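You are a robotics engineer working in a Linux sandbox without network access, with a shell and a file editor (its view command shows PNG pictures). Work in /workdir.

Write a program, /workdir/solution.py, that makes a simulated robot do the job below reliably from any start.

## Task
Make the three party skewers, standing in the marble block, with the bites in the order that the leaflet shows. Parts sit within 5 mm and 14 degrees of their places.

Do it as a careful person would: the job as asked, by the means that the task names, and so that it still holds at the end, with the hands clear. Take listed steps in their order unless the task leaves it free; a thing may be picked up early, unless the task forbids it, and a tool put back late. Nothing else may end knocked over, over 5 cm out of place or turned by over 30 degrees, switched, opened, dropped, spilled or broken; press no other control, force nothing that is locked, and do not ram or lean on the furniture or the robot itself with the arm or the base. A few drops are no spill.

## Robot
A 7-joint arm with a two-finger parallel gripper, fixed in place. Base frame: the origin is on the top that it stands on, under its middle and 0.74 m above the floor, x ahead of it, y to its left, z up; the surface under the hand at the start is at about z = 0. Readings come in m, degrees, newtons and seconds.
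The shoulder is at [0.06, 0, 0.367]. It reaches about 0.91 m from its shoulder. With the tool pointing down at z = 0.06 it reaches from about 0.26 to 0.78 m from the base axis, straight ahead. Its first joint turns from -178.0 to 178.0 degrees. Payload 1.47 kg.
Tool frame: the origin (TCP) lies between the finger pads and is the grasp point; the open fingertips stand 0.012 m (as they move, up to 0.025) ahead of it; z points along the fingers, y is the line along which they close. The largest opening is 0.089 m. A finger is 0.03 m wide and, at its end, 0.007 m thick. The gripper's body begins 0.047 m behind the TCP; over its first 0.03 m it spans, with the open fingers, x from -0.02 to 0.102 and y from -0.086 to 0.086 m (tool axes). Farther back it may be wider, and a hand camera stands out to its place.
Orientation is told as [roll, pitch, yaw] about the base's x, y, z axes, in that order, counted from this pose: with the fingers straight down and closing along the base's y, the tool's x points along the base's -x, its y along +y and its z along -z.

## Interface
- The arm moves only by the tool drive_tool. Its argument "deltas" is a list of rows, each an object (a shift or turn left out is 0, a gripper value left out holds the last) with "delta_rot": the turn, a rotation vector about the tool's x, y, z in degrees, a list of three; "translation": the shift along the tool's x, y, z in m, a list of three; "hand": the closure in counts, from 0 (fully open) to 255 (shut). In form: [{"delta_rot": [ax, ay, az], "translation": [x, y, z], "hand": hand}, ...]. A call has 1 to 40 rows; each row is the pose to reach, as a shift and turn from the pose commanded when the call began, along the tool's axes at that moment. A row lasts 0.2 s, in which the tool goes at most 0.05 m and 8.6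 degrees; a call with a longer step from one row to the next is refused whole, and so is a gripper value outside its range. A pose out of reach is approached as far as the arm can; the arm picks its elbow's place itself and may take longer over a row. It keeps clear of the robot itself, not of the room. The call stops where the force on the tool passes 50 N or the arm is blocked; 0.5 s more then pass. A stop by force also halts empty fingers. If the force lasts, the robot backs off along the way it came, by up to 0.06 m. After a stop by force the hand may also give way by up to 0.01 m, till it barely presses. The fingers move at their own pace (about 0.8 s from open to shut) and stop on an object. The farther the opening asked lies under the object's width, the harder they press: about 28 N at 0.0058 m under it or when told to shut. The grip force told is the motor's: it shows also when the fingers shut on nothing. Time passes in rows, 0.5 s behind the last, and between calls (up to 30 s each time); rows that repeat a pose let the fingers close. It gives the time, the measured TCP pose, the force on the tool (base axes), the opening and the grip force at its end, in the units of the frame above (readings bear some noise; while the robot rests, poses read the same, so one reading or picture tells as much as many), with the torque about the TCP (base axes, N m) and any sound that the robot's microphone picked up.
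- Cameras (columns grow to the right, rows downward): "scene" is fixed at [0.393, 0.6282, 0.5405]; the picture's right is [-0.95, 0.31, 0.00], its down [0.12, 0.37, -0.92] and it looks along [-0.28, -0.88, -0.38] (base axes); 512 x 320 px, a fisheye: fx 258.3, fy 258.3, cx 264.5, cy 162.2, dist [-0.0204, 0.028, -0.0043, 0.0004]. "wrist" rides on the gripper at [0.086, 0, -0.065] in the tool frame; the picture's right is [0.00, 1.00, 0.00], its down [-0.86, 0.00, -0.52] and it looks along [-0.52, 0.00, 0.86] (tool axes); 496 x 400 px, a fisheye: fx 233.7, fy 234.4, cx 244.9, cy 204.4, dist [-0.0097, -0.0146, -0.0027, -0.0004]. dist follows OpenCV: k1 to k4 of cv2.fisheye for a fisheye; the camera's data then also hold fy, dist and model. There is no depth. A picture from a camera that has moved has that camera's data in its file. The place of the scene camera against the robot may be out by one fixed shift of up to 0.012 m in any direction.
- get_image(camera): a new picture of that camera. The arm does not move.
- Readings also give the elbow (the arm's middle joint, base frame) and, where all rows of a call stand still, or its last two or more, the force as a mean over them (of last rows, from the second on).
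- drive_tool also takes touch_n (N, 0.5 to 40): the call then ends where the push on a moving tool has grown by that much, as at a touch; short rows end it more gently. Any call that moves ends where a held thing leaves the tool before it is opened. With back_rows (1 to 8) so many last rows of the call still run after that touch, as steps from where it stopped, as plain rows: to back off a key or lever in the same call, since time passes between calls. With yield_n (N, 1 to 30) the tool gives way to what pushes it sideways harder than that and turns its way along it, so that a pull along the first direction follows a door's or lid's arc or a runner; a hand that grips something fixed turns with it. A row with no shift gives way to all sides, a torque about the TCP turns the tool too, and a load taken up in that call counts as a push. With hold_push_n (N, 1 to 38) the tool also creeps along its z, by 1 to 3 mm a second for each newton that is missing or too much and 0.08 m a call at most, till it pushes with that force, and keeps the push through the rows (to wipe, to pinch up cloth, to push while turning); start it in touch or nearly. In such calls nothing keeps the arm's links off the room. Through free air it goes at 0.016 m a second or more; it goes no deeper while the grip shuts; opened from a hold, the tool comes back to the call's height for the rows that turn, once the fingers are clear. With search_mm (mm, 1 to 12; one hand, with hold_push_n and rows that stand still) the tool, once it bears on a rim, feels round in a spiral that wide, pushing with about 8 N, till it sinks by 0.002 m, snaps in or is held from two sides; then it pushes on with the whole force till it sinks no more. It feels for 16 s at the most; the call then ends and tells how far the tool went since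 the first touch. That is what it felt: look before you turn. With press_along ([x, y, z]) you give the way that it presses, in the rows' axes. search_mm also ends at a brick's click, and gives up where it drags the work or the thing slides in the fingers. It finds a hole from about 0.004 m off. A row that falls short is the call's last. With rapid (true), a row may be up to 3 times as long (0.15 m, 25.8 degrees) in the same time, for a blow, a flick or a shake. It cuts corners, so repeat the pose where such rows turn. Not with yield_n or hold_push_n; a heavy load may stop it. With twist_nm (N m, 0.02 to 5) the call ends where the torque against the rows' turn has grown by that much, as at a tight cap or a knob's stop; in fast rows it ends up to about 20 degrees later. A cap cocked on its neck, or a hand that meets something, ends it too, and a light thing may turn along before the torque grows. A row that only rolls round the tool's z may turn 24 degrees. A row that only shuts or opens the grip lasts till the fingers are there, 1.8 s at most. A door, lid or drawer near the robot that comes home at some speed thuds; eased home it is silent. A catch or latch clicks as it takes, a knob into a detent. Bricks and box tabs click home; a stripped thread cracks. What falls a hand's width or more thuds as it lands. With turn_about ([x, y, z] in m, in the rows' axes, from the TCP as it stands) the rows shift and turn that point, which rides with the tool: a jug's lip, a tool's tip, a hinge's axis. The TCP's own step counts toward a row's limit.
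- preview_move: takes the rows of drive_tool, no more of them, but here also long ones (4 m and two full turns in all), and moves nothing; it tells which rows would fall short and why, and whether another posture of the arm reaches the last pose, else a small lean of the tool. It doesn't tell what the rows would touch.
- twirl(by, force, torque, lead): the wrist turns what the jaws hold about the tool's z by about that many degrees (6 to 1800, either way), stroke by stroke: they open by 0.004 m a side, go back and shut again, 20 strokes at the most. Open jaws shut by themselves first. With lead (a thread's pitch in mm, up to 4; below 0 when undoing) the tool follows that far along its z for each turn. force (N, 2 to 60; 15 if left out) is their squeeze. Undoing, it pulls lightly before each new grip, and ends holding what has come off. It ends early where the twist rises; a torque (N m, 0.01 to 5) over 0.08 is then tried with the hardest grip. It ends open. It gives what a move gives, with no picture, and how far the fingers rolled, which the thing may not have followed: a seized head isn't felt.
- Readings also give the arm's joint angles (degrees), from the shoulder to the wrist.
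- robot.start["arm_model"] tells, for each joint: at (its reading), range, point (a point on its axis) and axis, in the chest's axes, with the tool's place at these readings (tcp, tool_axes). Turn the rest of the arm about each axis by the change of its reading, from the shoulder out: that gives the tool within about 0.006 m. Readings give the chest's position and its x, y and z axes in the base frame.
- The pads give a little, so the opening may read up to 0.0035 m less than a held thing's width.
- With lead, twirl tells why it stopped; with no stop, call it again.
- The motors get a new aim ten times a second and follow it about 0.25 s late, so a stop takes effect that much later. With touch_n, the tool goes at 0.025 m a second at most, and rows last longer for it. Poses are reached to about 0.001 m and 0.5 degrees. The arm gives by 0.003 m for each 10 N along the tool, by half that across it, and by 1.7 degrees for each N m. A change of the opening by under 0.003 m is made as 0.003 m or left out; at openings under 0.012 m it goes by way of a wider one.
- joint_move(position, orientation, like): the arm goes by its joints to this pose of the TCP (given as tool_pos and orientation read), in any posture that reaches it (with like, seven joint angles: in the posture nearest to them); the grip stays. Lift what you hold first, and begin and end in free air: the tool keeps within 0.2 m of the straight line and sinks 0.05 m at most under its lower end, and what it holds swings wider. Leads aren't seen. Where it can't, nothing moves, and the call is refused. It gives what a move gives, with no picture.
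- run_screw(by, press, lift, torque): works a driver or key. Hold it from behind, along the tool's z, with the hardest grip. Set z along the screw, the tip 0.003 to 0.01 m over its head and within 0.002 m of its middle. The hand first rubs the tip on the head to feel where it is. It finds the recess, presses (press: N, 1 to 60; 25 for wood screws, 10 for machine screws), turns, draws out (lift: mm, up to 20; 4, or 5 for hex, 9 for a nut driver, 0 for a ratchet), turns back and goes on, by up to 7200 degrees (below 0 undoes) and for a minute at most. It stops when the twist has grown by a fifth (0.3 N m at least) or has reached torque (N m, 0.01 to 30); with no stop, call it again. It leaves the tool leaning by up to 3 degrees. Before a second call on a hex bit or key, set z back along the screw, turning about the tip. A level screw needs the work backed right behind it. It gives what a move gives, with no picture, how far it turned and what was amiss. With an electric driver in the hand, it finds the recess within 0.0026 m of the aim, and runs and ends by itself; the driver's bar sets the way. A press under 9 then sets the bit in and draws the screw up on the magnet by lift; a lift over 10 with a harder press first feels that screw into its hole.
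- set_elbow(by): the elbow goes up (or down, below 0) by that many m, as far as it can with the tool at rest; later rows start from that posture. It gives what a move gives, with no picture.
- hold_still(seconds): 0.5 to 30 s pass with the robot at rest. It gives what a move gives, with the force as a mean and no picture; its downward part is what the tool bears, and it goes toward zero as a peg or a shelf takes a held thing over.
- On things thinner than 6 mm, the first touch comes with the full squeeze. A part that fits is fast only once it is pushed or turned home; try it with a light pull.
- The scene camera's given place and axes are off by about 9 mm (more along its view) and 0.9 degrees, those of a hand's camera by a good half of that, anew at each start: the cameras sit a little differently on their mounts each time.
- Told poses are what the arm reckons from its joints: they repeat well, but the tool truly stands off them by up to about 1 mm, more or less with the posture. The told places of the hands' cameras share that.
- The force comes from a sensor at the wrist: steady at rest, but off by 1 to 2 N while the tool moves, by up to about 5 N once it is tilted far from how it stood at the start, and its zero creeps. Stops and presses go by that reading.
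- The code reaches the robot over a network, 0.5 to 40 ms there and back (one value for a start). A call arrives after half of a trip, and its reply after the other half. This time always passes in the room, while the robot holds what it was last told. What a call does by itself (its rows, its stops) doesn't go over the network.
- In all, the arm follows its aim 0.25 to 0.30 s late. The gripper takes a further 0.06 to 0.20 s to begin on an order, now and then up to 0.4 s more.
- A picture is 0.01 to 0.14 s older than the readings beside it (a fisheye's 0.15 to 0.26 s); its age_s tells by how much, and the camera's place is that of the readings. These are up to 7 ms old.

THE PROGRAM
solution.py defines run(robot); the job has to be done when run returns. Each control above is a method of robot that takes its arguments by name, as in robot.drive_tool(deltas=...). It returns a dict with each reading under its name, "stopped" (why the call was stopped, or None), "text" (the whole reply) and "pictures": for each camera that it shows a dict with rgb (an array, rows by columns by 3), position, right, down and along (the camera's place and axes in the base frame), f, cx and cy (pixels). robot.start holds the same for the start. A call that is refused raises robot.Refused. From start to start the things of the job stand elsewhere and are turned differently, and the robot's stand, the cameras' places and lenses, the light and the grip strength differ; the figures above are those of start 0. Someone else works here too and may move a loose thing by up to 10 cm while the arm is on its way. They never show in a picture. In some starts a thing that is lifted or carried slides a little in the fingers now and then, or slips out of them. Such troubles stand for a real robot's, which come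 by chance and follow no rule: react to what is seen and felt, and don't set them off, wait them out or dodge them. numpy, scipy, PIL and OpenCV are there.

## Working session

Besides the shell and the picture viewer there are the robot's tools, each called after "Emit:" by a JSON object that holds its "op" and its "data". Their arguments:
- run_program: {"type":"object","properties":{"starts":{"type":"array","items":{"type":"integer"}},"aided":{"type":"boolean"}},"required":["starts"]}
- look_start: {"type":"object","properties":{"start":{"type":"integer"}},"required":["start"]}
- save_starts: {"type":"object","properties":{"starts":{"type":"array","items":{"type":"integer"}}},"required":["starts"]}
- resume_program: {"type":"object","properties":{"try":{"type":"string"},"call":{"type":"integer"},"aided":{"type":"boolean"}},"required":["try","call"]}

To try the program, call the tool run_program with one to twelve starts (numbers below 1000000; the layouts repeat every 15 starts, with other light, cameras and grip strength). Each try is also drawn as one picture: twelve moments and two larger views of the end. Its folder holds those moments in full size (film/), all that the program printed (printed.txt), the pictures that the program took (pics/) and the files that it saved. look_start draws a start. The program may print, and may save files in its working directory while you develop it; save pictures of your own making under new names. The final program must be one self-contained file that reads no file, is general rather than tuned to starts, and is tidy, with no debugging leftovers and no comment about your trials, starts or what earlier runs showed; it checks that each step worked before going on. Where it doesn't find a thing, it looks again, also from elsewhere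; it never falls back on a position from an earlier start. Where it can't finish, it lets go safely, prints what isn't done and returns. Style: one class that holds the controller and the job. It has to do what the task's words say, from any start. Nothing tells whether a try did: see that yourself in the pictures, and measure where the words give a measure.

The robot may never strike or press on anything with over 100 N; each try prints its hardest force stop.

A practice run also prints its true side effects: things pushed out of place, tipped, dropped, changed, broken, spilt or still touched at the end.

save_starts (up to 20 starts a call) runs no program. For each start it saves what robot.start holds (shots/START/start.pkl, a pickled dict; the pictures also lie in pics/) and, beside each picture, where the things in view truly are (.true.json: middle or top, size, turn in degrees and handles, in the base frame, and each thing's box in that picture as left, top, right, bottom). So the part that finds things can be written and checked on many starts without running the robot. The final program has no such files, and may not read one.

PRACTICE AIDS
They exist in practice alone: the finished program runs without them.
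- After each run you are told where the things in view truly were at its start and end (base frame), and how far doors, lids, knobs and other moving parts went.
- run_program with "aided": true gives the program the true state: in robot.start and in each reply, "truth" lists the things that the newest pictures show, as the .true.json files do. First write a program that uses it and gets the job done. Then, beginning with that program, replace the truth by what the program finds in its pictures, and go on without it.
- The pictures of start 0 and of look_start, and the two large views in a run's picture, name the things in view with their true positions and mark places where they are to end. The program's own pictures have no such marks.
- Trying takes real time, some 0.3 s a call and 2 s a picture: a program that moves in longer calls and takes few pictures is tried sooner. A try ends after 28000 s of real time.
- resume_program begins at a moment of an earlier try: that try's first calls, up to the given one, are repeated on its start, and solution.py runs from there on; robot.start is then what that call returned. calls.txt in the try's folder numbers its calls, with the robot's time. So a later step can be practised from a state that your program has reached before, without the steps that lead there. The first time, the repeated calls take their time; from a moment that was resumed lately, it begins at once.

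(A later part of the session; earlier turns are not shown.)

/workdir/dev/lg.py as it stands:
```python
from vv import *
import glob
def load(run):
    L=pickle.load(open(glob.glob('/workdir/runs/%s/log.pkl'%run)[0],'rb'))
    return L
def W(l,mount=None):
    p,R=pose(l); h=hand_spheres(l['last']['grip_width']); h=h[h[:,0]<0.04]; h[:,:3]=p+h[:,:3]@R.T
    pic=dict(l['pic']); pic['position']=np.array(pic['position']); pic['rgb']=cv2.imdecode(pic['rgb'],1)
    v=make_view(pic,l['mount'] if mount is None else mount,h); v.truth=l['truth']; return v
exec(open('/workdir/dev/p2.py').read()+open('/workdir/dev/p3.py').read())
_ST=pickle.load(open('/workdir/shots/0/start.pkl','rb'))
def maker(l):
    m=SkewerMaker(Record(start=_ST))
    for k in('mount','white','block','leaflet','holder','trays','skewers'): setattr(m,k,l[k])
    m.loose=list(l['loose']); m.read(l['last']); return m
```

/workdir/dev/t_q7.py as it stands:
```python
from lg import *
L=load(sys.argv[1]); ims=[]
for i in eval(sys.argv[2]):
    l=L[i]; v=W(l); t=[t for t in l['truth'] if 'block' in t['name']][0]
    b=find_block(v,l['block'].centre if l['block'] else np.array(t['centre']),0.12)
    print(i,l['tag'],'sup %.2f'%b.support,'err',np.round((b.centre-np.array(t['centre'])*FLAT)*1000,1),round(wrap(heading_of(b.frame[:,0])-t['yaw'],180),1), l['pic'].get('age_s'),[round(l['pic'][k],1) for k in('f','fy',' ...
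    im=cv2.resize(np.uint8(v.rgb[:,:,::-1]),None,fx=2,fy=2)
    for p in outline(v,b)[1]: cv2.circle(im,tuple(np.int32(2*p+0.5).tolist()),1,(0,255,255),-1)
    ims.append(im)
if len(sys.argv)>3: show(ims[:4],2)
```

```bash
cd /workdir/dev; cat tail_dev.py; python t_q7.py 053_start42 "range(0,16)"; cat ../runs/053_start42/out.txt | head -40
```

```text
import pickle, time, builtins, sys, traceback
OUT=open('out.txt','w')
def note(*a): builtins.print(*a, file=OUT, flush=True)
def print(*a): builtins.print(*a); note('>>', *a)
np.set_printoptions(precision=4, suppress=True, linewidth=200)
NAMES={'cheddar cube':'cheddar','salami chunk':'salami','cucumber chunk':'cucumber','pierced tomato':'tomato','mozzarella pearl':'mozzarella','queen olive':'olive','party pick':'pick','marble block':'block'}
mm=lambda v: np.round(np.array(v)*1000,1)
_fit=fit
def fit(views, thing, leeway, pull=0.01):
    f=_fit(views, thing, leeway, pull); who=sys._getframe(1).f_code.co_name
    if views and who in ('confirm','check_load','place','block_stays','sees_in_place','note_picks','find_block_again','take_stock','inspect_pick'):
        T=[t for t in getattr(views[-1],'truth',None) or [] if NAMES.get(t['name'])==thing.kind]
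        t=min(T,key=lambda t:length(t['centre']-f.centre),default=None)
        note('    fit',who,thing.kind,len(views),'sup %.2f'%f.support,'shift',mm(f.centre-thing.centre),*(['err',mm(f.centre-t['centre']+UP*0.016*(thing.kind=='block')),t['tilt']] if t else []))
    return f
_solve=solve_mount
def solve_mount(*a):
    r=_solve(*a); note('  mount',mm(r[0][:3]),np.degrees(r[0][3:]).round(2),r[2].round(2)); return r
class Spy:
    def __init__(self, robot): self._r=robot; self.truth=None; self.calls=0
    def __getattr__(self, name):
        f=getattr(self._r,name)
        if name in('start','Refused'): return f
        def call(**k):
            try: r=f(**k)
            except self._r.Refused as e:
                note('   !! REFUSED',name,e,k if name=='joint_move' else ''); raise
            self.calls+=1
            if name=='get_image': self.truth=r.get('truth'); self.pic=r['pictures']['wrist']
            elif 'tool_pos' in r:
                self.last={a:b for a,b in r.items() if a not in('pictures','truth')}
                heard=[l for l in r['text'].split('\n') if 'heard' in l]
                if heard or r.get('stopped'): note('   !!',self.calls,r['clock'],(r.get('stopped') or '')[:52],r['orientation'],r['wrist_torque'],heard,r['tool_pos'],r['ft_force'],r['grip_width'],r['gripper_force'])
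            return r
        return call
class Logged(SkewerMaker):
    def look(self):
        v=SkewerMaker.look(self); v.truth=self.robot.truth; f=sys._getframe(1)
        while f.f_code.co_name in('look_at','look_round','look_at_block') or f.f_code.co_name.startswith('<'): f=f.f_back
        pic=dict(self.robot.pic); pic['rgb']=cv2.imencode('.png',pic['rgb'])[1]
        cp=lambda r: r and Record(**vars(r))
        self.log.append(dict(tag=f.f_code.co_name,pic=pic,truth=v.truth,last=self.robot.last,mount=self.mount,white=self.white,veins=self.veins if f.f_code.co_name=='read_leaflet' else None,block=cp(self.block),held=cp(self.held),leaflet=cp(self.leaflet),holder=cp(self.holder),trays=self.trays,loose=[cp(t) for t in self.loose],skewers=[list(s) for s in self.skewers],call=self.robot.calls))
        note('  look',len(self.log)-1,f.f_code.co_name,'call',self.robot.calls,'t',self.robot.last['clock'],'J',self.joints.round())
        return v
    def plan_grasp(self, thing, *a):
        p=SkewerMaker.plan_grasp(self, thing, *a); note('  plan',thing.kind,thing.centre,p and (p.tilt,'lean %.0f'%np.degrees(np.arcsin(p.axes[2,0])),mm(p.grip),round(float(p.cost),1))); return p
    def err(self,b,truth):
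        T=[t for t in truth or [] if NAMES.get(t['name'])==b.kind]; t=min(T,key=lambda t:length(t['centre']-b.centre),default=None)
        return (b.kind,b.centre,'like %.2f sup %.2f lean %.0f'%(b.likeness,b.support,np.degrees(np.arccos(min(1,b.frame[2,2])))),'err',t and mm(b.centre-t['centre']),t and t['tilt'])
    def note_bites(self, view, *a):
        n=len(self.loose); d=SkewerMaker.note_bites(self, view, *a)
        for b in self.loose[n:]: note('    new',*self.err(b,view.truth))
        for b in d[:3]: note('    doubt',*self.err(b,view.truth))
        return d
    def stray_pick(self, views, *a):
        p=SkewerMaker.stray_pick(self, views, *a); note('    stray',len(views),*self.err(p,views[-1].truth)); return p
    def inspect(self, thing):
        v=SkewerMaker.inspect(self, thing); note('   inspected',v and len(v),*self.err(thing,self.robot.truth),*(['shade %.2f'%bore_shade(v,thing,thing.frame[None,:,2])[0]] if v and thing.kind!='pick' else [])); return v
    def set_opening(self,w):
        SkewerMaker.set_opening(self,w)
        if sys._getframe(1).f_code.co_name=='take' and self.grip_force>0.5 or w in SQUEEZES.values(): note('   grip',w,self.opening,self.grip_force)
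    def set_down(self):
        note('  SET DOWN'); SkewerMaker.set_down(self)
    def advance(self, kind, slot):
        note('STEP',kind,slot,self.attempt); return SkewerMaker.advance(self, kind, slot)
def run(robot):
    m=Logged(Spy(robot)); m.log=[]
    try: m.work()
    except Exception: note(traceback.format_exc()); raise
    finally: pickle.dump(m.log, open('log.pkl','wb')); note('END',m.robot.last['clock'],'cpu',time.process_time())
_pl=Logged.place
def place(self,slot):
    note('  hole',self.hole(slot),'block',self.block.centre,round(self.block_heading(),2),'grip',mm(self.held.grip)); return _pl(self,slot)
Logged.place=place

_fw=Logged.feel_way_in
def feel_way_in(self,over,*a):
    if self.held.kind=='pick' and BIAS:
        b=compass(self.random.uniform(0,360))*BIAS; note('   BIAS',mm(np.array([np.cross(self.axes[:,1],UP),self.axes[:,1]])@b)); over=over+b
    n=self.robot.calls; r=None
    try: r=_fw(self,over,*a); return r
    finally: note('   feel',self.held and self.held.kind,'depth',r and mm(r),'probes',(self.robot.calls-n+1)//3)
Logged.feel_way_in=feel_way_in
BIAS=0

_fs=Logged.foot_swing
def foot_swing(self,slid):
    r=_fs(self,slid); note('  SWING slid',mm(slid),mm(np.array([np.cross(self.axes[:,1],UP),self.axes[:,1]])@r)); return r
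Logged.foot_swing=foot_swing
0 find_kit sup 0.64 err [-1.4 -2.8 10.8] -0.3 0.24 [233.7, 234.4, 244.9, 204.4]
1 find_kit sup 0.51 err [-0.2 -4.9 14.4] -0.1 0.242 [233.7, 234.4, 244.9, 204.4]
2 calibrate sup 0.36 err [  3.5 -15.4   4.8] -0.1 0.248 [233.7, 234.4, 244.9, 204.4]
3 calibrate sup 0.28 err [ -8.2 -21.2  -4.8] 0.1 0.245 [233.7, 234.4, 244.9, 204.4]
4 calibrate sup 0.37 err [ 1.1  8.  14.7] 0.4 0.247 [233.7, 234.4, 244.9, 204.4]
5 calibrate sup 0.34 err [-7.1 -1.4  5.8] 0.1 0.226 [233.7, 234.4, 244.9, 204.4]
6 calibrate sup 0.61 err [13.  10.3 12.8] -0.0 0.239 [233.7, 234.4, 244.9, 204.4]
7 calibrate sup 0.27 err [ -9.4 -11.   -3.1] 0.0 0.248 [233.7, 234.4, 244.9, 204.4]
8 find_kit sup 0.27 err [ -9.2 -11.2  -2.7] -0.0 0.232 [233.7, 234.4, 244.9, 204.4]
9 find_kit sup 0.59 err [ 1.3  4.4 14.5] -0.0 0.24 [233.7, 234.4, 244.9, 204.4]
10 calibrate sup 0.36 err [  2.9 -16.    4.7] 0.0 0.226 [233.7, 234.4, 244.9, 204.4]
11 calibrate sup 0.28 err [  5.4 -16.9   5.9] 0.2 0.239 [233.7, 234.4, 244.9, 204.4]
12 calibrate sup 0.34 err [ 0.8  7.7 13.8] 0.3 0.254 [233.7, 234.4, 244.9, 204.4]
13 calibrate sup 0.35 err [-7.  -1.4  5.9] -0.1 0.227 [233.7, 234.4, 244.9, 204.4]
14 calibrate sup 0.66 err [13.3 10.2 13.2] -0.0 0.24 [233.7, 234.4, 244.9, 204.4]
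15 calibrate sup 0.26 err [ -9.6 -11.6  -3.5] 0.4 0.226 [233.7, 234.4, 244.9, 204.4]
  look 0 find_kit call 2 t 1.0 J [-96.   3.  -2. 109.   0.  68.  82.]
  look 1 find_kit call 6 t 6.1 J [-54.  -5.   3. 123. -16.  75. 133.]
  look 2 calibrate call 9 t 10.3 J [-57.   8.  -2. 144.   1.  29.  97.]
  look 3 calibrate call 12 t 13.8 J [-35.  32.  -5. 116. -26.  60. 151.]
  look 4 calibrate call 15 t 21.5 J [ -64.   11.    0.  138.   24.   37. -126.]
  look 5 calibrate call 18 t 24.8 J [-56.   9.   1. 142.  -1.  29. -77.]
  look 6 calibrate call 21 t 27.9 J [-37.  20.  -3. 129. -29.  47. -39.]
  look 7 calibrate call 25 t 32.6 J [-53.   3.  -5. 157. -26.   5.  36.]
>> Setback: the block is not seen from enough sides
  look 8 find_kit call 27 t 34.1 J [-53.   3.  -5. 157. -26.   5.  36.]
  look 9 find_kit call 31 t 40.9 J [-59. -22.   0. 146.  16.  40. -42.]
  look 10 calibrate call 34 t 47.0 J [-61.   7.   2. 145.   0.  28.  98.]
  look 11 calibrate call 37 t 50.4 J [-34.  32.  -5. 117. -26.  60. 152.]
  look 12 calibrate call 40 t 58.2 J [ -67.   10.    4.  139.   23.   37. -126.]
  look 13 calibrate call 43 t 61.5 J [-54.   8.  -0. 143.   0.  28. -77.]
  look 14 calibrate call 46 t 64.6 J [-35.  20.  -4. 130. -29.  47. -39.]
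  look 15 calibrate call 50 t 69.2 J [-55.   3.  -2. 157. -27.   6.  36.]
>> Setback: the block is not seen from enough sides
  look 16 find_kit call 52 t 70.7 J [-55.   3.  -2. 157. -27.   6.  36.]
  look 17 find_kit call 56 t 77.3 J [-55. -24.  -1. 147.  14.  40. -39.]
  look 18 calibrate call 59 t 83.2 J [-59.   7.   1. 145.  -0.  28.  98.]
  look 19 calibrate call 62 t 86.6 J [-35.  31.  -4. 117. -26.  60. 152.]
  look 20 calibrate call 65 t 94.4 J [ -64.   10.    1.  139.   24.   37. -127.]
  look 21 calibrate call 68 t 98.0 J [-48.   9.  -5. 142.   2.  29. -64.]
  look 22 calibrate call 71 t 100.9 J [-37.  24.  -4. 122. -22.  53. -33.]
  look 23 calibrate call 74 t 104.4 J [-54.   3.  -4. 158. -22.   5.  29.]
>> Setback: the block is not seen from enough sides
  look 24 find_kit call 76 t 106.0 J [-54.   3.  -4. 158. -22.   5.  29.]
  look 25 find_kit call 80 t 114.1 J [-60. -21.   1. 136.  -7.  72. 140.]
  look 26 find_kit call 83 t 118.9 J [-53. -21.  -2. 145. -18.  40.  43.]
  look 27 calibrate call 86 t 123.6 J [-57.   7.  -1. 145.   0.  28. 114.]
  look 28 calibrate call 89 t 126.8 J [-35.  32.  -4. 116. -27.  60. 152.]
  look 29 calibrate call 92 t 134.8 J [ -65.   13.    2.  135.   19.   42. -136.]
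  look 30 calibrate call 95 t 138.5 J [-50.   9.  -4. 143.   1.  29. -77.]
  look 31 calibrate call 98 t 142.2 J [-48.  33.  -2. 106.  -7.  65. -13.]
  look 32 calibrate call 101 t 146.6 J [-49.   5.  -6. 151. -38.  18.  83.]
>> Setback: the block is not seen from enough sides
>> Not done: the things for the job were not found.
END 146.6 cpu 27.26030102
```

```bash
cd /workdir/dev; cut -c1-220 ../runs/053_start40/out.txt | head -150
```

```text
  look 0 find_kit call 2 t 1.0 J [  82.  -51.  -58.  131.  -42.   83. -138.]
  look 1 find_kit call 7 t 7.5 J [-14. -25.   0. 147.  18.  43. -50.]
  look 2 calibrate call 10 t 13.6 J [-14.   6.   1. 146.  -0.  28.  93.]
  look 3 calibrate call 13 t 17.1 J [ 13.  27.  -5. 124. -30.  56. 151.]
  look 4 calibrate call 16 t 25.0 J [ -23.    8.    6.  142.   22.   37. -130.]
  look 5 calibrate call 19 t 28.3 J [-10.   7.   4. 146.  -1.  28. -81.]
  look 6 calibrate call 22 t 31.6 J [  8.  22.  -1. 126. -25.  51. -34.]
  look 7 calibrate call 25 t 35.0 J [ -8.   2.  -4. 160. -14.   4.  17.]
  mount [-4.8  2.8  1.6] [0.01 0.12 0.41] [0.17 0.67 0.66 0.17 0.13 0.32 0.46]
  mount [-0.1  0.2  0.2] [0.09 0.03 0.17] [0.12 0.42 0.38 0.18 0.05 0.21 0.51]
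  look 8 read_leaflet call 28 t 38.8 J [ -8.  28.   2. 107.  27.  46.  78.]
  look 9 take_stock call 31 t 42.4 J [ 41. -26.   2. 159. -16.  62. 142.]
  look 10 take_stock call 35 t 47.9 J [-16.  34.   0.  90. -24.  53.  88.]
  look 11 look_at_holder call 38 t 51.9 J [ 33. -13.   0. 154.  -4.  44. 149.]
    fit take_stock holder 3 sup 0.65 shift [ 0.1 -0.1  0. ]
    fit note_picks pick 1 sup 0.40 shift [-0.1  0.1  0. ] err [1.3 0.2 0. ] 0
    fit note_picks pick 1 sup 0.46 shift [ 0.2 -0.3  0. ] err [1.5 0.4 0. ] 0
    fit note_picks pick 1 sup 0.48 shift [0.  0.5 0. ] err [1.2 0.9 0. ] 0
    new salami [0.2603 0.0318 0.012 ] like 0.77 sup 0.80 lean 0 err [2.3 0.8 0. ] 0
    new cucumber [0.2164 0.0802 0.012 ] like 0.51 sup 0.61 lean 0 err [2.4 0.2 0. ] 0
    new cucumber [0.3237 0.0882 0.012 ] like 0.67 sup 0.72 lean 0 err [1.7 0.2 0. ] 0
    new cheddar [0.1727 0.1294 0.014 ] like 0.67 sup 0.76 lean 0 err [2.7 0.4 0. ] 0
    new cheddar [0.2795 0.1371 0.014 ] like 0.67 sup 0.74 lean 0 err [1.5 0.1 0. ] 0
    new salami [0.2355 0.1864 0.012 ] like 0.71 sup 0.79 lean 0 err [1.5 0.4 0. ] 0
    new tomato [ 0.658  -0.3161  0.0155] like 0.81 sup 0.84 lean 0 err [ 2.  -1.1 -0.5] 0
    new mozzarella [ 0.6119 -0.2682  0.015 ] like 0.60 sup 0.63 lean 0 err [ 1.9 -1.2  0. ] 0
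    new mozzarella [ 0.7229 -0.2532  0.015 ] like 0.61 sup 0.64 lean 0 err [ 1.9 -0.2  0. ] 0
    new olive [ 0.5662 -0.2206  0.0145] like 0.65 sup 0.71 lean 0 err [ 1.2 -1.6 -0.5] 0
    new olive [ 0.6771 -0.2055  0.0145] like 0.72 sup 0.79 lean 0 err [ 2.1 -0.5 -0.5] 0
    new tomato [ 0.6318 -0.1583  0.0155] like 0.75 sup 0.84 lean 0 err [ 1.8 -1.3 -0.5] 0
  look 12 inspect_bite call 42 t 64.1 J [-12.  39.  -1.  99. -29.  54. 128.]
   inspected 1 olive [ 0.5663 -0.2201  0.0145] like 0.76 sup 0.79 lean 0 err [ 1.3 -1.1 -0.5] 0 shade 1.00
  plan olive [ 0.5663 -0.2201  0.0145] (30, 'lean 30', array([-7. ,  0. , 19.6]), 2.7)
  look 13 take call 47 t 72.5 J [-10.  32. -12. 139.  -2. -20.  13.]
    fit confirm olive 2 sup 0.78 shift [0.2 0.2 0. ] err [ 1.5 -0.9 -0.5] 0
    fit confirm olive 1 sup 0.78 shift [0.3 0.1 0. ] err [ 1.8 -0.8 -0.5] 0
  look 14 take call 50 t 76.8 J [-13.  44. -10. 129.  -2. -23.  14.]
    fit confirm olive 3 sup 0.75 shift [-0.2  0.1  0. ] err [ 1.3 -0.8  0.5] 0
    fit confirm olive 1 sup 0.71 shift [-0.1  0.   0. ] err [ 1.2 -0.7  0.5] 0
   grip 0.0169 0.0188 4.0
  SET DOWN
  PUT olive 32 12 [ 0.4682 -0.084   0.0425]
  look 15 inspect_bite call 60 t 93.8 J [ -29.   38.    4.  101.   34.   44. -111.]
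   inspected 1 tomato [ 0.6312 -0.1578  0.0155] like 0.81 sup 0.84 lean 0 err [ 2.2 -0.8 -0.5] 0 shade 0.98
  plan tomato [ 0.6312 -0.1578  0.0155] (20, 'lean 20', array([-4.8,  0. , 18.4]), 4.2)
  look 16 take call 64 t 102.8 J [ -5.  35. -10. 118. -26.  12.  58.]
    fit confirm tomato 2 sup 0.82 shift [-0.1  0.1  0. ] err [ 2.1 -0.8 -0.5] 0
    fit confirm tomato 1 sup 0.81 shift [-0.   0.1  0. ] err [ 2.1 -0.7 -0.5] 0
  look 17 take call 67 t 107.1 J [ -5.  46. -11. 111. -25.   7.  57.]
    fit confirm tomato 3 sup 0.80 shift [0.1 0.1 0. ] err [ 2.3 -0.7 -0.5] 0
    fit confirm tomato 1 sup 0.78 shift [0.1 0.  0. ] err [ 2.4 -0.6 -0.5] 0
   grip 0.0229 0.026 5.6
  SET DOWN
  PUT tomato -33 -6 [ 0.4134 -0.0451  0.0435]
STEP pick 0 0
  look 18 look_at_holder call 77 t 122.4 J [ 32. -13.   1. 154.  -4.  43. 149.]
    fit inspect_pick pick 1 sup 0.38 shift [-0.1  0.1  0. ] err [1.2 0.2 0. ] 0
   inspected 1 pick [0.3822 0.1492 0.074 ] like 1.00 sup 0.38 lean 0 err [1.2 0.2 0. ] 0
  plan pick [0.3822 0.1492 0.074 ] (0, 'lean 0', array([ 0.,  0., 57.]), 0.2)
  look 19 take call 82 t 130.5 J [ 26.  -8.  -1. 151.  -0.  37. -65.]
    fit confirm pick 2 sup 0.41 shift [0.3 0.1 0. ] err [1.4 0.3 0. ] 0
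    fit confirm pick 1 sup 0.46 shift [0.2 0.8 0. ] err [1.6 1.1 0. ] 0
  look 20 take call 85 t 134.9 J [ 26.   3.  -1. 153.   0.  24. -65.]
    fit confirm pick 3 sup 0.42 shift [0.4 0.1 0. ] err [1.8 0.4 0. ] 0
    fit confirm pick 1 sup 0.44 shift [0.1 0.2 0. ] err [1.9 0.6 0. ] 0
   grip 0.0 0.0041 25.6
  hole [ 0.3942 -0.0123 -0.    ] block [ 0.4385 -0.0668 -0.    ] -50.86 grip [-0.1  0.  56.9]
  look 21 hover call 91 t 141.3 J [ -2. -13.  -0. 155.  -0.  39. -41.]
    fit place hole 1 sup 0.75 shift [0.4 0.2 0. ]
   !! 93 147.9 stopped in row 20: the force on the tool changed by  [0.0, 0.0, -140.7] [-0.02, 0.06, -0.01] [] [0.395, -0.0119, 0.1346] [-0.1, 0.1, 0.7] 0.0041 25.3
   feel pick depth 25.7 probes 1
  look 22 place call 95 t 148.9 J [ -2.  -1.  -0. 157.  -0.  24. -41.]
  look 23 sees_in_place call 101 t 154.6 J [  5.  -1.   8. 144. -17.  47. -44.]
    fit sees_in_place pick 1 sup 0.42 shift [0.  0.4 0.9] err [2.2 0.1 0.9] 0
STEP pick 1 0
  look 24 look_at_holder call 106 t 159.0 J [ 34.  -9.   2. 152.   6.  32. -35.]
    fit inspect_pick pick 1 sup 0.53 shift [0.4 1.9 0. ] err [1.9 2.3 0. ] 0
   inspected 1 pick [0.3429 0.1953 0.074 ] like 1.00 sup 0.53 lean 0 err [1.9 2.3 0. ] 0
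  plan pick [0.3429 0.1953 0.074 ] (0, 'lean 0', array([ 0.,  0., 57.]), 0.3)
  look 25 take call 110 t 162.5 J [ 36. -10.  -2. 153.  -0.  37. -70.]
    fit confirm pick 2 sup 0.52 shift [-0.3 -0.7  0. ] err [1.7 1.7 0. ] 0
    fit confirm pick 1 sup 0.53 shift [-0.2 -0.   0. ] err [1.4 1.6 0. ] 0
  look 26 take call 113 t 166.8 J [ 36.   1.  -2. 155.   0.  24. -70.]
    fit confirm pick 3 sup 0.52 shift [0.1 0.2 0. ] err [1.7 1.8 0. ] 0
    fit confirm pick 1 sup 0.52 shift [0.  0.1 0. ] err [1.7 1.9 0. ] 0
   grip 0.0 0.0036 25.8
  hole [ 0.4385 -0.0668  0.    ] block [ 0.4385 -0.0668 -0.    ] -50.86 grip [-0.1  0.  57.3]
  look 27 hover call 119 t 174.3 J [  1.  -4. -11. 145.  -1.  39. -48.]
    fit place hole 1 sup 0.82 shift [0.2 0.7 0. ]
   !! 121 181.7 stopped in row 20: the force on the tool changed by  [0.0, 0.0, -140.8] [-0.02, -0.03, 0.0] [] [0.4393, -0.0661, 0.1353] [-0.2, 0.2, 0.5] 0.0036 25.4
   feel pick depth 25.3 probes 1
  look 28 place call 123 t 182.7 J [  1.   6. -10. 147.   3.  27. -51.]
  look 29 sees_in_place call 128 t 187.5 J [  1.  12.  -1. 126. -11.  54. -32.]
    fit sees_in_place pick 1 sup 0.48 shift [-0.  -0.   0.3] err [2.5 0.2 0.3] 0
STEP pick 2 0
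  look 30 look_at_holder call 132 t 191.2 J [ 32.  -8.   3. 152.   2.  31.  -8.]
    fit inspect_pick pick 1 sup 0.61 shift [1.  0.2 0. ] err [2.3 1.1 0. ] 0
   inspected 1 pick [0.3033 0.2391 0.074 ] like 1.00 sup 0.61 lean 0 err [2.3 1.1 0. ] 0
  plan pick [0.3033 0.2391 0.074 ] (0, 'lean 0', array([ 0.,  0., 57.]), 0.4)
  look 31 take call 136 t 194.3 J [ 44. -11.   0. 154.   0.  37.  -1.]
    fit confirm pick 2 sup 0.59 shift [-0.2  0.1  0. ] err [2.1 1.2 0. ] 0
    fit confirm pick 1 sup 0.57 shift [-0.2  0.1  0. ] err [1.9 1.3 0. ] 0
  look 32 take call 139 t 198.7 J [ 44.   0.   1. 156.   0.  24.  -1.]
    fit confirm pick 3 sup 0.55 shift [0. 0. 0.] err [2.1 1.2 0. ] 0
    fit confirm pick 1 sup 0.50 shift [ 0. -0.  0.] err [2.1 1.2 0. ] 0
   grip 0.0 0.0041 25.7
  hole [ 0.4828 -0.1212  0.    ] block [ 0.4385 -0.0668 -0.    ] -50.86 grip [-0.  -0.  57.2]
  look 33 hover call 145 t 205.8 J [-15.   6.  -1. 133.  -0.  41. -55.]
    fit place hole 1 sup 0.85 shift [-0.1  0.5  0. ]
   !! 147 212.3 stopped in row 19: the force on the tool changed by  [-0.1, -0.2, -140.9] [0.02, -0.06, 0.0] [] [0.4834, -0.1213, 0.1354] [-0.4, 0.3, 0.8] 0.0036 25.1
   feel pick depth 24.9 probes 1
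  look 34 place call 149 t 213.3 J [-15.  14.  -1. 135.   0.  31. -55.]
  look 35 sees_in_place call 154 t 218.1 J [ -6.  20.   0. 115. -13.  56. -37.]
    fit sees_in_place pick 1 sup 0.53 shift [-0.7 -0.1  0.3] err [ 1.1 -0.3  0.3] 0
STEP cucumber 0 0
  look 36 inspect_bite call 158 t 224.8 J [ 35.   5.   0. 153. -31.  42. 152.]
   inspected 1 cucumber [0.3231 0.088  0.012 ] like 0.69 sup 0.72 lean 0 err [ 1.1  0.  -0. ] 0 shade 0.99
  plan cucumber [0.3231 0.088  0.012 ] (-20, 'lean -20', array([ 4.8,  0. , 22.1]), 7.7)
  look 37 take call 163 t 234.3 J [  7.  10.   2. 151.  21.  36.  20.]
    fit confirm cucumber 2 sup 0.74 shift [ 0.2 -0.2  0. ] err [ 1.3 -0.2 -0. ] 0
    fit confirm cucumber 1 sup 0.76 shift [ 0.3 -0.2  0. ] err [ 1.6 -0.4 -0. ] 0
  look 38 take call 166 t 238.7 J [  7.  21.   6. 152.  28.  25.  15.]
    fit confirm cucumber 3 sup 0.73 shift [ 0.2 -0.1  0. ] err [ 1.6 -0.3 -0. ] 0
    fit confirm cucumber 1 sup 0.73 shift [ 0.4 -0.2  0. ] err [ 2.  -0.5 -0. ] 0
   grip 0.0292 0.0304 3.1
  hole [ 0.3942 -0.0123 -0.    ] block [ 0.4385 -0.0668 -0.    ] -50.86 grip [ 4.7 -0.  22.1]
  look 39 hover call 172 t 247.3 J [ 11.  -4.  -4. 142. -18.  56. -35.]
   feel cucumber depth 75.2 probes 1
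  look 40 place call 176 t 254.0 J [ 10.  12.  -5. 144. -23.  39. -29.]
  look 41 sees_in_place call 181 t 259.8 J [ 11.   6.  -3. 134.  -9.  53. -25.]
    fit sees_in_place cucumber 1 sup 0.51 shift [-0.4 -0.8 -0.9] err [ 0.8 -0.1 -0.9] 0
STEP salami 1 0
  look 42 inspect_bite call 186 t 267.2 J [ -10.   -6.   -3.  166.   28.   41. -157.]
   inspected 1 salami [0.2597 0.0313 0.012 ] like 0.75 sup 0.82 lean 0 err [1.7 0.3 0. ] 0 shade 0.37
  plan salami [0.2597 0.0313 0.012 ] (-30, 'lean -30', array([ 7. ,  0. , 22.5]), 6.7)
  look 43 take call 191 t 276.8 J [-19.   6.   4. 161.  33.  40.  15.]
    fit confirm salami 2 sup 0.73 shift [ 0.4 -0.5  0. ] err [ 2.1 -0.2  0. ] 0
    fit confirm salami 1 sup 0.70 shift [ 0.4 -0.6  0. ] err [ 2.5 -0.8  0. ] 0
  look 44 take call 194 t 281.2 J [-15.  19.   8. 160.  48.  29.   5.]
    fit confirm salami 3 sup 0.47 shift [-0. -0.  0.] err [-38.9 -48.2   0. ] 0
    fit confirm salami 1 sup 0.08 shift [-1.3  0.3  0. ] err [-40.2 -47.9   0. ] 0
>> Setback: the salami is not where it was
STEP salami 1 1
  look 45 sightings call 200 t 289.8 J [ 19. -35.   2. 165. -12.  66. 147.]
    new salami [0.3005 0.0787 0.012 ] like 0.76 sup 0.78 lean 0 err [ 1.5 -0.3  0. ] 0
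    doubt cheddar [0.2903 0.2288 0.028 ] like 0.30 sup 0.41 lean 0 err [12.3 91.8 14. ] 0
    doubt tomato [0.3339 0.1756 0.0295] like 0.27 sup 0.45 lean 0 err [-78.1 220.6 -14.5] 0
    doubt cheddar [0.4447 0.1565 0.01  ] like 0.24 sup 0.40 lean 0 err [166.7  19.5  -4. ] 0
  look 46 inspect_bite call 203 t 296.8 J [ 34.   1.   2. 157. -31.  41. 154.]
    doubt cheddar [0.4266 0.1086 0.0115] like 0.20 sup 0.40 lean 90 err [148.6 -28.4  -2.5] 0
```

```bash
cd /workdir/dev; grep -n "mozz" ../runs/053_start40/out.txt | cut -c1-230 | head -90; grep -n '>>\|!!' ../runs/053_start40/out.txt | cut -c1-250; cat ../runs/053_start40/printed.txt | tail -20
```

```text
26:    new mozzarella [ 0.6119 -0.2682  0.015 ] like 0.60 sup 0.63 lean 0 err [ 1.9 -1.2  0. ] 0
27:    new mozzarella [ 0.7229 -0.2532  0.015 ] like 0.61 sup 0.64 lean 0 err [ 1.9 -0.2  0. ] 0
183:STEP mozzarella 0 0
185:   inspected 1 mozzarella [ 0.612 -0.268  0.015] like 0.56 sup 0.60 lean 0 err [ 2. -1.  0.] 0 shade 0.99
186:  plan mozzarella [ 0.612 -0.268  0.015] (30, 'lean 30', array([-7.,  0., 19.]), 3.6)
188:    fit confirm mozzarella 2 sup 0.60 shift [0.1 0.  0. ] err [ 2.1 -1.   0. ] 0
189:    fit confirm mozzarella 1 sup 0.60 shift [0.1 0.  0. ] err [ 2.2 -0.9  0. ] 0
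191:    fit confirm mozzarella 3 sup 0.60 shift [-0.2 -0.   0. ] err [ 1.9 -1.   0. ] 0
192:    fit confirm mozzarella 1 sup 0.61 shift [-0.1 -0.1  0. ] err [ 1.8 -1.1  0. ] 0
196:   feel mozzarella depth 83.4 probes 1
199:    fit sees_in_place mozzarella 1 sup 0.47 shift [ 0.3 -1.2  0.6] err [ 1.5 -1.5  0.6] 0
270:STEP mozzarella 2 0
272:   inspected 1 mozzarella [ 0.7227 -0.2536  0.015 ] like 0.61 sup 0.70 lean 0 err [ 1.7 -0.6  0. ] 0 shade 0.99
273:  plan mozzarella [ 0.7227 -0.2536  0.015 ] (30, 'lean 30', array([-7.,  0., 19.]), 2.8)
275:    fit confirm mozzarella 2 sup 0.71 shift [0.1 0.1 0. ] err [ 1.7 -0.5  0. ] 0
276:    fit confirm mozzarella 1 sup 0.73 shift [0.  0.1 0. ] err [ 1.7 -0.4  0. ] 0
278:    fit confirm mozzarella 3 sup 0.66 shift [-0.3  0.4  0. ] err [ 1.4 -0.1  0. ] 0
279:    fit confirm mozzarella 1 sup 0.63 shift [-0.1  0.1  0. ] err [1.3 0.1 0. ] 0
282:>> Setback: the mozzarella is not in the fingers
283:STEP mozzarella 2 1
285:    doubt mozzarella [ 0.7062 -0.235   0.015 ] like 0.33 sup 0.38 lean 0 err [ 2.2 -1.   0. ] 0
291:   inspected 5 mozzarella [ 0.7063 -0.2341  0.015 ] like 0.33 sup 0.42 lean 0 err [ 2.3 -0.1 -0. ] 0 shade 4.42
297:   inspected 5 mozzarella [ 0.7059 -0.2345  0.015 ] like 0.33 sup 0.40 lean 0 err [ 1.9 -0.5  0. ] 0 shade 4.43
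298:  plan mozzarella [ 0.7059 -0.2345  0.015 ] (30, 'lean 30', array([-7.,  0., 19.]), 2.8)
300:    fit confirm mozzarella 6 sup 0.40 shift [ 0. -0.  0.] err [ 1.9 -0.5  0. ] 0
301:    fit confirm mozzarella 1 sup 0.51 shift [0.9 0.6 0. ] err [2.8 0.1 0. ] 0
303:    fit confirm mozzarella 7 sup 0.41 shift [0.2 0.3 0. ] err [ 2.1 -0.2  0. ] 0
304:    fit confirm mozzarella 1 sup 0.44 shift [0.1 0.1 0. ] err [ 2.2 -0.1  0. ] 0
306:>> Setback: the mozzarella is not in the fingers
307:STEP mozzarella 2 2
309:    doubt mozzarella [ 0.706  -0.2351  0.018 ] like 0.41 sup 0.51 lean 90 err [ 2.  -1.1  3. ] 0
315:   inspected 5 mozzarella [ 0.7063 -0.2339  0.015 ] like 0.41 sup 0.37 lean 0 err [2.3 0.1 0. ] 0 shade 4.30
321:   inspected 5 mozzarella [ 0.7061 -0.2341  0.015 ] like 0.41 sup 0.39 lean 0 err [ 2.1 -0.1  0. ] 0 shade 4.51
322:  plan mozzarella [ 0.7061 -0.2341  0.015 ] (30, 'lean 30', array([-7.,  0., 19.]), 4.1)
324:    fit confirm mozzarella 6 sup 0.41 shift [ 0. -0.  0.] err [ 2.1 -0.1  0. ] 0
325:    fit confirm mozzarella 1 sup 0.48 shift [ 0.3 -0.   0. ] err [ 2.5 -0.1  0. ] 0
327:    fit confirm mozzarella 7 sup 0.41 shift [-0.2  0.1  0. ] err [ 2. -0.  0.] 0
328:    fit confirm mozzarella 1 sup 0.45 shift [-0.2  0.   0. ] err [ 1.8 -0.   0. ] 0
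330:>> Setback: the mozzarella is not in the fingers
331:STEP mozzarella 2 3
344:    doubt mozzarella [ 0.707  -0.2343  0.015 ] like 0.33 sup 0.38 lean 0 err [ 2.  -1.3  0. ] 0
346:    new mozzarella [ 0.707  -0.2334  0.015 ] like 0.47 sup 0.48 lean 0 err [ 2.  -0.4  0. ] 0
348:    doubt mozzarella [ 0.7383 -0.0615  0.014 ] like 0.21 sup 0.34 lean 90 err [ 33.3 171.5  -1. ] 0
360:    doubt mozzarella [0.4443 0.2019 0.014 ] like 0.24 sup 0.37 lean 90 err [ 51.3 213.9 -61. ] 0
366:   inspected 5 mozzarella [ 0.7066 -0.2342  0.015 ] like 0.47 sup 0.35 lean 0 err [ 1.6 -1.2  0. ] 0 shade 4.36
367:  plan mozzarella [ 0.7066 -0.2342  0.015 ] (30, 'lean 30', array([-7.,  0., 19.]), 4.4)
369:    fit confirm mozzarella 6 sup 0.37 shift [-0.2  0.1  0. ] err [ 1.5 -1.1  0. ] 0
370:    fit confirm mozzarella 1 sup 0.48 shift [0.9 0.9 0. ] err [ 2.3 -0.2  0. ] 0
372:    fit confirm mozzarella 7 sup 0.38 shift [0.3 0.4 0. ] err [ 1.7 -0.7  0. ] 0
373:    fit confirm mozzarella 1 sup 0.44 shift [-0.   0.2  0. ] err [ 1.7 -0.4  0. ] 0
375:>> Setback: the mozzarella is not in the fingers
376:STEP mozzarella 2 4
378:    doubt mozzarella [ 0.7066 -0.2344  0.018 ] like 0.44 sup 0.54 lean 90 err [ 1.6 -1.4  3. ] 0
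384:   inspected 5 mozzarella [ 0.7073 -0.2332  0.015 ] like 0.44 sup 0.39 lean 0 err [ 2.3 -0.2  0. ] 0 shade 4.42
386:   inspected 1 mozzarella [ 0.707  -0.2335  0.015 ] like 0.43 sup 0.46 lean 0 err [ 2.  -0.5 -0. ] 0 shade 0.99
387:  plan mozzarella [ 0.707  -0.2335  0.015 ] (30, 'lean 30', array([-7.,  0., 19.]), 7.4)
389:    fit confirm mozzarella 2 sup 0.48 shift [0.4 0.3 0. ] err [ 2.4 -0.1 -0. ] 0
390:    fit confirm mozzarella 1 sup 0.50 shift [ 0.  -0.1  0. ] err [ 2.4 -0.3 -0. ] 0
392:    fit confirm mozzarella 3 sup 0.47 shift [-0.2  0.1  0. ] err [ 2.2 -0.  -0. ] 0
393:    fit confirm mozzarella 1 sup 0.46 shift [-0.6 -0.4  0. ] err [ 1.6 -0.4 -0. ] 0
395:>> Setback: the mozzarella is not in the fingers
396:STEP mozzarella 2 5
398:    doubt mozzarella [ 0.7186 -0.2061  0.018 ] like 0.41 sup 0.50 lean 90 err [ 1.6 -0.1  3. ] 101
404:   inspected 5 mozzarella [ 0.7187 -0.2063  0.0154] like 0.36 sup 0.46 lean 78 err [ 1.7 -0.3  0.4] 101 shade 1.39
410:   inspected 5 mozzarella [ 0.7187 -0.2061  0.0156] like 0.50 sup 0.49 lean 82 err [ 1.7 -0.1  0.6] 101 shade 1.55
411:  plan mozzarella [ 0.7187 -0.2061  0.0156] (62, 'lean -20', array([11. ,  0. , 16.1]), 34.9)
413:    fit confirm mozzarella 6 sup 0.48 shift [-0.  -0.1 -0.2] err [ 1.7 -0.2  0.3] 101
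414:    fit confirm mozzarella 1 sup 0.41 shift [0.  0.1 0. ] err [ 1.7 -0.1  0.3] 101
416:    fit confirm mozzarella 7 sup 0.45 shift [0.3 0.1 0.9] err [ 2.  -0.1  1.3] 101
417:    fit confirm mozzarella 1 sup 0.49 shift [-0.   0.4  0. ] err [1.9 0.3 1.3] 101
422:   feel mozzarella depth 49.8 probes 1
425:    fit sees_in_place mozzarella 1 sup 0.51 shift [-2.  -1.4 -2.1] err [ 0.  -1.7 -2.1] 180
506:>> Skewer 1: cucumber, mozzarella, tomato, olive
508:>> Skewer 3: cheddar, salami, mozzarella, olive
70:   !! 93 147.9 stopped in row 20: the force on the tool changed by  [0.0, 0.0, -140.7] [-0.02, 0.06, -0.01] [] [0.395, -0.0119, 0.1346] [-0.1, 0.1, 0.7] 0.0041 25.3
90:   !! 121 181.7 stopped in row 20: the force on the tool changed by  [0.0, 0.0, -140.8] [-0.02, -0.03, 0.0] [] [0.4393, -0.0661, 0.1353] [-0.2, 0.2, 0.5] 0.0036 25.4
110:   !! 147 212.3 stopped in row 19: the force on the tool changed by  [-0.1, -0.2, -140.9] [0.02, -0.06, 0.0] [] [0.4834, -0.1213, 0.1354] [-0.4, 0.3, 0.8] 0.0036 25.1
142:>> Setback: the salami is not where it was
230:   !! 324 480.0 stopped in row 19: the force on the tool changed by  [0.1, 29.8, 39.1] [-0.2, 0.01, 0.08] [] [0.4873, -0.1178, 0.0986] [-0.6, 0.6, -0.6] 0.0288 5.6
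265:   !! 380 556.4 stopped in row 16: the force on the tool changed by  [-0.1, -30.1, -140.6] [-0.22, -0.01, 0.09] [] [0.4424, -0.0639, 0.1157] [-0.5, 1.0, -1.2] 0.0312 5.0
281:   !! 400 578.7 stopped in row 6: the held thing left the tool; the  [-0.1, 30.0, 134.7] [0.02, -0.06, 0.03] [] [0.6985, -0.23, 0.0867] [-0.2, -0.5, -0.7] 0.0228 0.0
282:>> Setback: the mozzarella is not in the fingers
306:>> Setback: the mozzarella is not in the fingers
330:>> Setback: the mozzarella is not in the fingers
375:>> Setback: the mozzarella is not in the fingers
395:>> Setback: the mozzarella is not in the fingers
421:   !! 658 950.9 stopped in row 14: the force on the tool changed by  [-0.3, 62.0, -95.9] [-0.04, 0.0, 0.02] [] [0.4814, -0.1404, 0.1095] [0.0, -0.6, 0.9] 0.0248 3.3
455:>> Setback: the tomato lay too close to the skewers
486:>> Setback: the olive lay too close to the skewers
506:>> Skewer 1: cucumber, mozzarella, tomato, olive
507:>> Skewer 2: salami, cheddar, cucumber, tomato
508:>> Skewer 3: cheddar, salami, mozzarella, olive
Setback: the salami is not where it was
Setback: the mozzarella is not in the fingers
Setback: the mozzarella is not in the fingers
Setback: the mozzarella is not in the fingers
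Setback: the mozzarella is not in the fingers
Setback: the mozzarella is not in the fingers
Setback: the tomato lay too close to the skewers
Setback: the olive lay too close to the skewers
Skewer 1: cucumber, mozzarella, tomato, olive
Skewer 2: salami, cheddar, cucumber, tomato
Skewer 3: cheddar, salami, mozzarella, olive
```

```bash
cd /workdir/dev; sed -n '190,200p;270,310p;386,425p' ../runs/053_start40/out.txt | cut -c1-230; ls ../runs/053_start40; grep -h "   grip" ../runs/053_start40/out.txt
```

```text
  look 60 take call 262 t 381.6 J [-20.  49.  -6. 116.  -4. -14.  11.]
    fit confirm mozzarella 3 sup 0.60 shift [-0.2 -0.   0. ] err [ 1.9 -1.   0. ] 0
    fit confirm mozzarella 1 sup 0.61 shift [-0.1 -0.1  0. ] err [ 1.8 -1.1  0. ] 0
   grip 0.0227 0.0248 4.2
  hole [ 0.3942 -0.0123 -0.    ] block [ 0.4385 -0.0668 -0.    ] -50.86 grip [-7.5  0.  19.3]
  look 61 hover call 268 t 390.2 J [ 13.  -1.   0. 141. -29.  61. 143.]
   feel mozzarella depth 83.4 probes 1
  look 62 place call 272 t 397.4 J [ 12.  17.  -2. 142. -37.  44. 154.]
  look 63 sees_in_place call 278 t 404.4 J [-19. -13.   0. 158.  26.  37.  71.]
    fit sees_in_place mozzarella 1 sup 0.47 shift [ 0.3 -1.2  0.6] err [ 1.5 -1.5  0.6] 0
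STEP cheddar 1 0
STEP mozzarella 2 0
  look 88 inspect_bite call 391 t 566.1 J [-17.  44.  -4.  99.  -9.  12.  19.]
   inspected 1 mozzarella [ 0.7227 -0.2536  0.015 ] like 0.61 sup 0.70 lean 0 err [ 1.7 -0.6  0. ] 0 shade 0.99
  plan mozzarella [ 0.7227 -0.2536  0.015 ] (30, 'lean 30', array([-7.,  0., 19.]), 2.8)
  look 89 take call 395 t 571.0 J [ -7.  49. -14.  98. -27.   8.  57.]
    fit confirm mozzarella 2 sup 0.71 shift [0.1 0.1 0. ] err [ 1.7 -0.5  0. ] 0
    fit confirm mozzarella 1 sup 0.73 shift [0.  0.1 0. ] err [ 1.7 -0.4  0. ] 0
  look 90 take call 398 t 575.3 J [-10.  61. -13.  86. -26.   8.  55.]
    fit confirm mozzarella 3 sup 0.66 shift [-0.3  0.4  0. ] err [ 1.4 -0.1  0. ] 0
    fit confirm mozzarella 1 sup 0.63 shift [-0.1  0.1  0. ] err [1.3 0.1 0. ] 0
   grip 0.0227 0.0248 3.4
   !! 400 578.7 stopped in row 6: the held thing left the tool; the  [-0.1, 30.0, 134.7] [0.02, -0.06, 0.03] [] [0.6985, -0.23, 0.0867] [-0.2, -0.5, -0.7] 0.0228 0.0
>> Setback: the mozzarella is not in the fingers
STEP mozzarella 2 1
  look 91 sightings call 405 t 584.1 J [-15.  38.  -2.  86. -18.  43.  55.]
    doubt mozzarella [ 0.7062 -0.235   0.015 ] like 0.33 sup 0.38 lean 0 err [ 2.2 -1.   0. ] 0
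  look 92 inspect_bite call 408 t 589.2 J [-15.  41.  -5. 105. -11.  10.  22.]
  look 93 inspect_bite call 412 t 594.6 J [ -8.  65.  -2.  56. -25.  65. -70.]
  look 94 inspect_bite call 415 t 597.2 J [-10.  50.  -2.  86. -35.  38. -87.]
  look 95 inspect_bite call 418 t 602.3 J [-31.  59.   1.  68.  29.  56.  74.]
  look 96 inspect_bite call 421 t 604.7 J [-22.  67.   0.  49.   4.  68.  53.]
   inspected 5 mozzarella [ 0.7063 -0.2341  0.015 ] like 0.33 sup 0.42 lean 0 err [ 2.3 -0.1 -0. ] 0 shade 4.42
  look 97 inspect_bite call 424 t 607.9 J [ -9.  53.  -3.  76. -29.  50.  98.]
  look 98 inspect_bite call 428 t 614.6 J [ -8.  67.  -2.  53. -25.  67. -69.]
  look 99 inspect_bite call 431 t 617.2 J [ -9.  51.  -3.  85. -33.  39. -87.]
  look 100 inspect_bite call 435 t 622.9 J [-31.  70.   0.  48.  26.  70.  67.]
  look 101 inspect_bite call 438 t 625.2 J [-22.  66.   0.  50.   5.  67.  54.]
   inspected 5 mozzarella [ 0.7059 -0.2345  0.015 ] like 0.33 sup 0.40 lean 0 err [ 1.9 -0.5  0. ] 0 shade 4.43
  plan mozzarella [ 0.7059 -0.2345  0.015 ] (30, 'lean 30', array([-7.,  0., 19.]), 2.8)
  look 102 take call 442 t 630.0 J [ -4.  47. -17. 106. -22.   2.  49.]
    fit confirm mozzarella 6 sup 0.40 shift [ 0. -0.  0.] err [ 1.9 -0.5  0. ] 0
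    fit confirm mozzarella 1 sup 0.51 shift [0.9 0.6 0. ] err [2.8 0.1 0. ] 0
  look 103 take call 445 t 634.3 J [ -8.  58. -15.  94. -20.   2.  47.]
    fit confirm mozzarella 7 sup 0.41 shift [0.2 0.3 0. ] err [ 2.1 -0.2  0. ] 0
    fit confirm mozzarella 1 sup 0.44 shift [0.1 0.1 0. ] err [ 2.2 -0.1  0. ] 0
   grip 0.0227 0.0228 0.8
>> Setback: the mozzarella is not in the fingers
STEP mozzarella 2 2
  look 104 sightings call 452 t 642.2 J [-13.  51.  -2.  74. -23.  52.  90.]
    doubt mozzarella [ 0.706  -0.2351  0.018 ] like 0.41 sup 0.51 lean 90 err [ 2.  -1.1  3. ] 0
  look 105 inspect_bite call 455 t 646.1 J [ -9.  53.  -3.  75. -29.  51.  98.]
   inspected 1 mozzarella [ 0.707  -0.2335  0.015 ] like 0.43 sup 0.46 lean 0 err [ 2.  -0.5 -0. ] 0 shade 0.99
  plan mozzarella [ 0.707  -0.2335  0.015 ] (30, 'lean 30', array([-7.,  0., 19.]), 7.4)
  look 147 take call 601 t 867.2 J [ -4.  47. -17. 104. -31.   6.  62.]
    fit confirm mozzarella 2 sup 0.48 shift [0.4 0.3 0. ] err [ 2.4 -0.1 -0. ] 0
    fit confirm mozzarella 1 sup 0.50 shift [ 0.  -0.1  0. ] err [ 2.4 -0.3 -0. ] 0
  look 148 take call 604 t 871.6 J [ -7.  58. -16.  93. -29.   5.  60.]
    fit confirm mozzarella 3 sup 0.47 shift [-0.2  0.1  0. ] err [ 2.2 -0.  -0. ] 0
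    fit confirm mozzarella 1 sup 0.46 shift [-0.6 -0.4  0. ] err [ 1.6 -0.4 -0. ] 0
   grip 0.0227 0.0228 1.3
>> Setback: the mozzarella is not in the fingers
STEP mozzarella 2 5
  look 149 sightings call 610 t 878.4 J [-13.  23.  -6. 117. -21.  11.  32.]
    doubt mozzarella [ 0.7186 -0.2061  0.018 ] like 0.41 sup 0.50 lean 90 err [ 1.6 -0.1  3. ] 101
  look 150 inspect_bite call 613 t 884.5 J [-13.  49.  -1.  82. -15.  39.  57.]
  look 151 inspect_bite call 617 t 891.0 J [-15.  68.   1.  48.  -5.  68. -55.]
  look 152 inspect_bite call 620 t 893.6 J [ -6.  52.  -3.  83. -33.  41. -86.]
  look 153 inspect_bite call 623 t 899.2 J [-20.  59.  -1.  64.   6.  56.  99.]
  look 154 inspect_bite call 626 t 902.3 J [-19.  71.   0.  41.   3.  72.  42.]
   inspected 5 mozzarella [ 0.7187 -0.2063  0.0154] like 0.36 sup 0.46 lean 78 err [ 1.7 -0.3  0.4] 101 shade 1.39
  look 155 inspect_bite call 629 t 906.2 J [-25.  42.   8. 103.  17.  12. -37.]
  look 156 inspect_bite call 633 t 910.7 J [-10.  60.  -1.  64. -17.  57. -82.]
  look 157 inspect_bite call 636 t 913.2 J [ -7.  49.  -4.  89. -34.  34. -93.]
  look 158 inspect_bite call 639 t 918.4 J [-19.  63.  -3.  56.   8.  62.  75.]
  look 159 inspect_bite call 642 t 922.0 J [-18.  56.   0.  71.   1.  48.  -9.]
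   inspected 5 mozzarella [ 0.7187 -0.2061  0.0156] like 0.50 sup 0.49 lean 82 err [ 1.7 -0.1  0.6] 101 shade 1.55
  plan mozzarella [ 0.7187 -0.2061  0.0156] (62, 'lean -20', array([11. ,  0. , 16.1]), 34.9)
  look 160 take call 646 t 930.0 J [-25.  59.   1.  68.  24.  53.  83.]
    fit confirm mozzarella 6 sup 0.48 shift [-0.  -0.1 -0.2] err [ 1.7 -0.2  0.3] 101
    fit confirm mozzarella 1 sup 0.41 shift [0.  0.1 0. ] err [ 1.7 -0.1  0.3] 101
  look 161 take call 650 t 935.3 J [-23.  67.   2.  63.  24.  49.  84.]
    fit confirm mozzarella 7 sup 0.45 shift [0.3 0.1 0.9] err [ 2.  -0.1  1.3] 101
    fit confirm mozzarella 1 sup 0.49 shift [-0.   0.4  0. ] err [1.9 0.3 1.3] 101
   grip 0.0227 0.0248 3.6
  hole [ 0.483  -0.1213  0.    ] block [ 0.4386 -0.0669  0.    ] -50.73 grip [10.4  0.  16.2]
  look 162 hover call 656 t 946.1 J [ -44.   36.    3.  106.   44.   86. -149.]
   !! 658 950.9 stopped in row 14: the force on the tool changed by  [-0.3, 62.0, -95.9] [-0.04, 0.0, 0.02] [] [0.4814, -0.1404, 0.1095] [0.0, -0.6, 0.9] 0.0248 3.3
   feel mozzarella depth 49.8 probes 1
  look 163 place call 660 t 951.9 J [ -44.   45.    3.  103.   45.   81. -153.]
  look 164 sees_in_place call 666 t 959.8 J [-14.  15.   0. 121.  -2.  49. -21.]
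    fit sees_in_place mozzarella 1 sup 0.51 shift [-2.  -1.4 -2.1] err [ 0.  -1.7 -2.1] 180
calls.txt
film
film.png
log.pkl
out.txt
pics
printed.txt
solution.py
   grip 0.0169 0.0188 4.0
   grip 0.0229 0.026 5.6
   grip 0.0 0.0041 25.6
   grip 0.0 0.0036 25.8
   grip 0.0 0.0041 25.7
   grip 0.0292 0.0304 3.1
   grip 0.0267 0.0284 2.9
   grip 0.0205 0.0228 4.9
   grip 0.0227 0.0248 4.2
   grip 0.0205 0.0228 6.4
   grip 0.0267 0.0293 6.0
   grip 0.0229 0.026 6.7
   grip 0.0292 0.0312 4.9
   grip 0.0227 0.0248 3.4
   grip 0.0227 0.0228 0.8
   grip 0.0227 0.0232 0.6
   grip 0.0227 0.0232 0.3
   grip 0.0227 0.0228 1.3
   grip 0.0227 0.0248 3.6
   grip 0.0169 0.0192 4.2
   grip 0 0.0 21.0
   grip 0.0229 0.0244 3.7
   grip 0 0.0 20.5
   grip 0.0169 0.0188 4.5
```

```bash
cd /workdir/dev; cat t_s.py; python t_s.py 053_start40 "[88,90,92,95,102,103,150,161,164]" 3; sed -n '395,403p' ../runs/053_start40/calls.txt | cut -c1-300
```

```text
from lg import *
L=load(sys.argv[1]); ims=[]
for i in eval(sys.argv[2]):
    v=W(L[i]); im=np.uint8(v.rgb[:,:,::-1]).copy(); ims.append(label(im,'%d %s'%(i,L[i]['tag'])))
    print(i,L[i]['tag'],[(t['name'][:8],np.round(t['centre'],4).tolist(),t.get('tilt')) for t in v.truth if (len(sys.argv)>4 and any(n in t['name'] for n in sys.argv[4].split(',')))])
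show(ims,int(sys.argv[3]))
88 inspect_bite []
90 take []
92 inspect_bite []
95 inspect_bite []
102 take []
103 take []
150 inspect_bite []
161 take []
164 sees_in_place []
395 571.0 s get_image
396 574.3 s drive_tool
397 575.3 s hold_still
398 575.3 s get_image
399 577.2 s drive_tool
400 578.7 s drive_tool
401 580.2 s hold_still
402 581.6 s drive_tool
403 583.0 s joint_move
```

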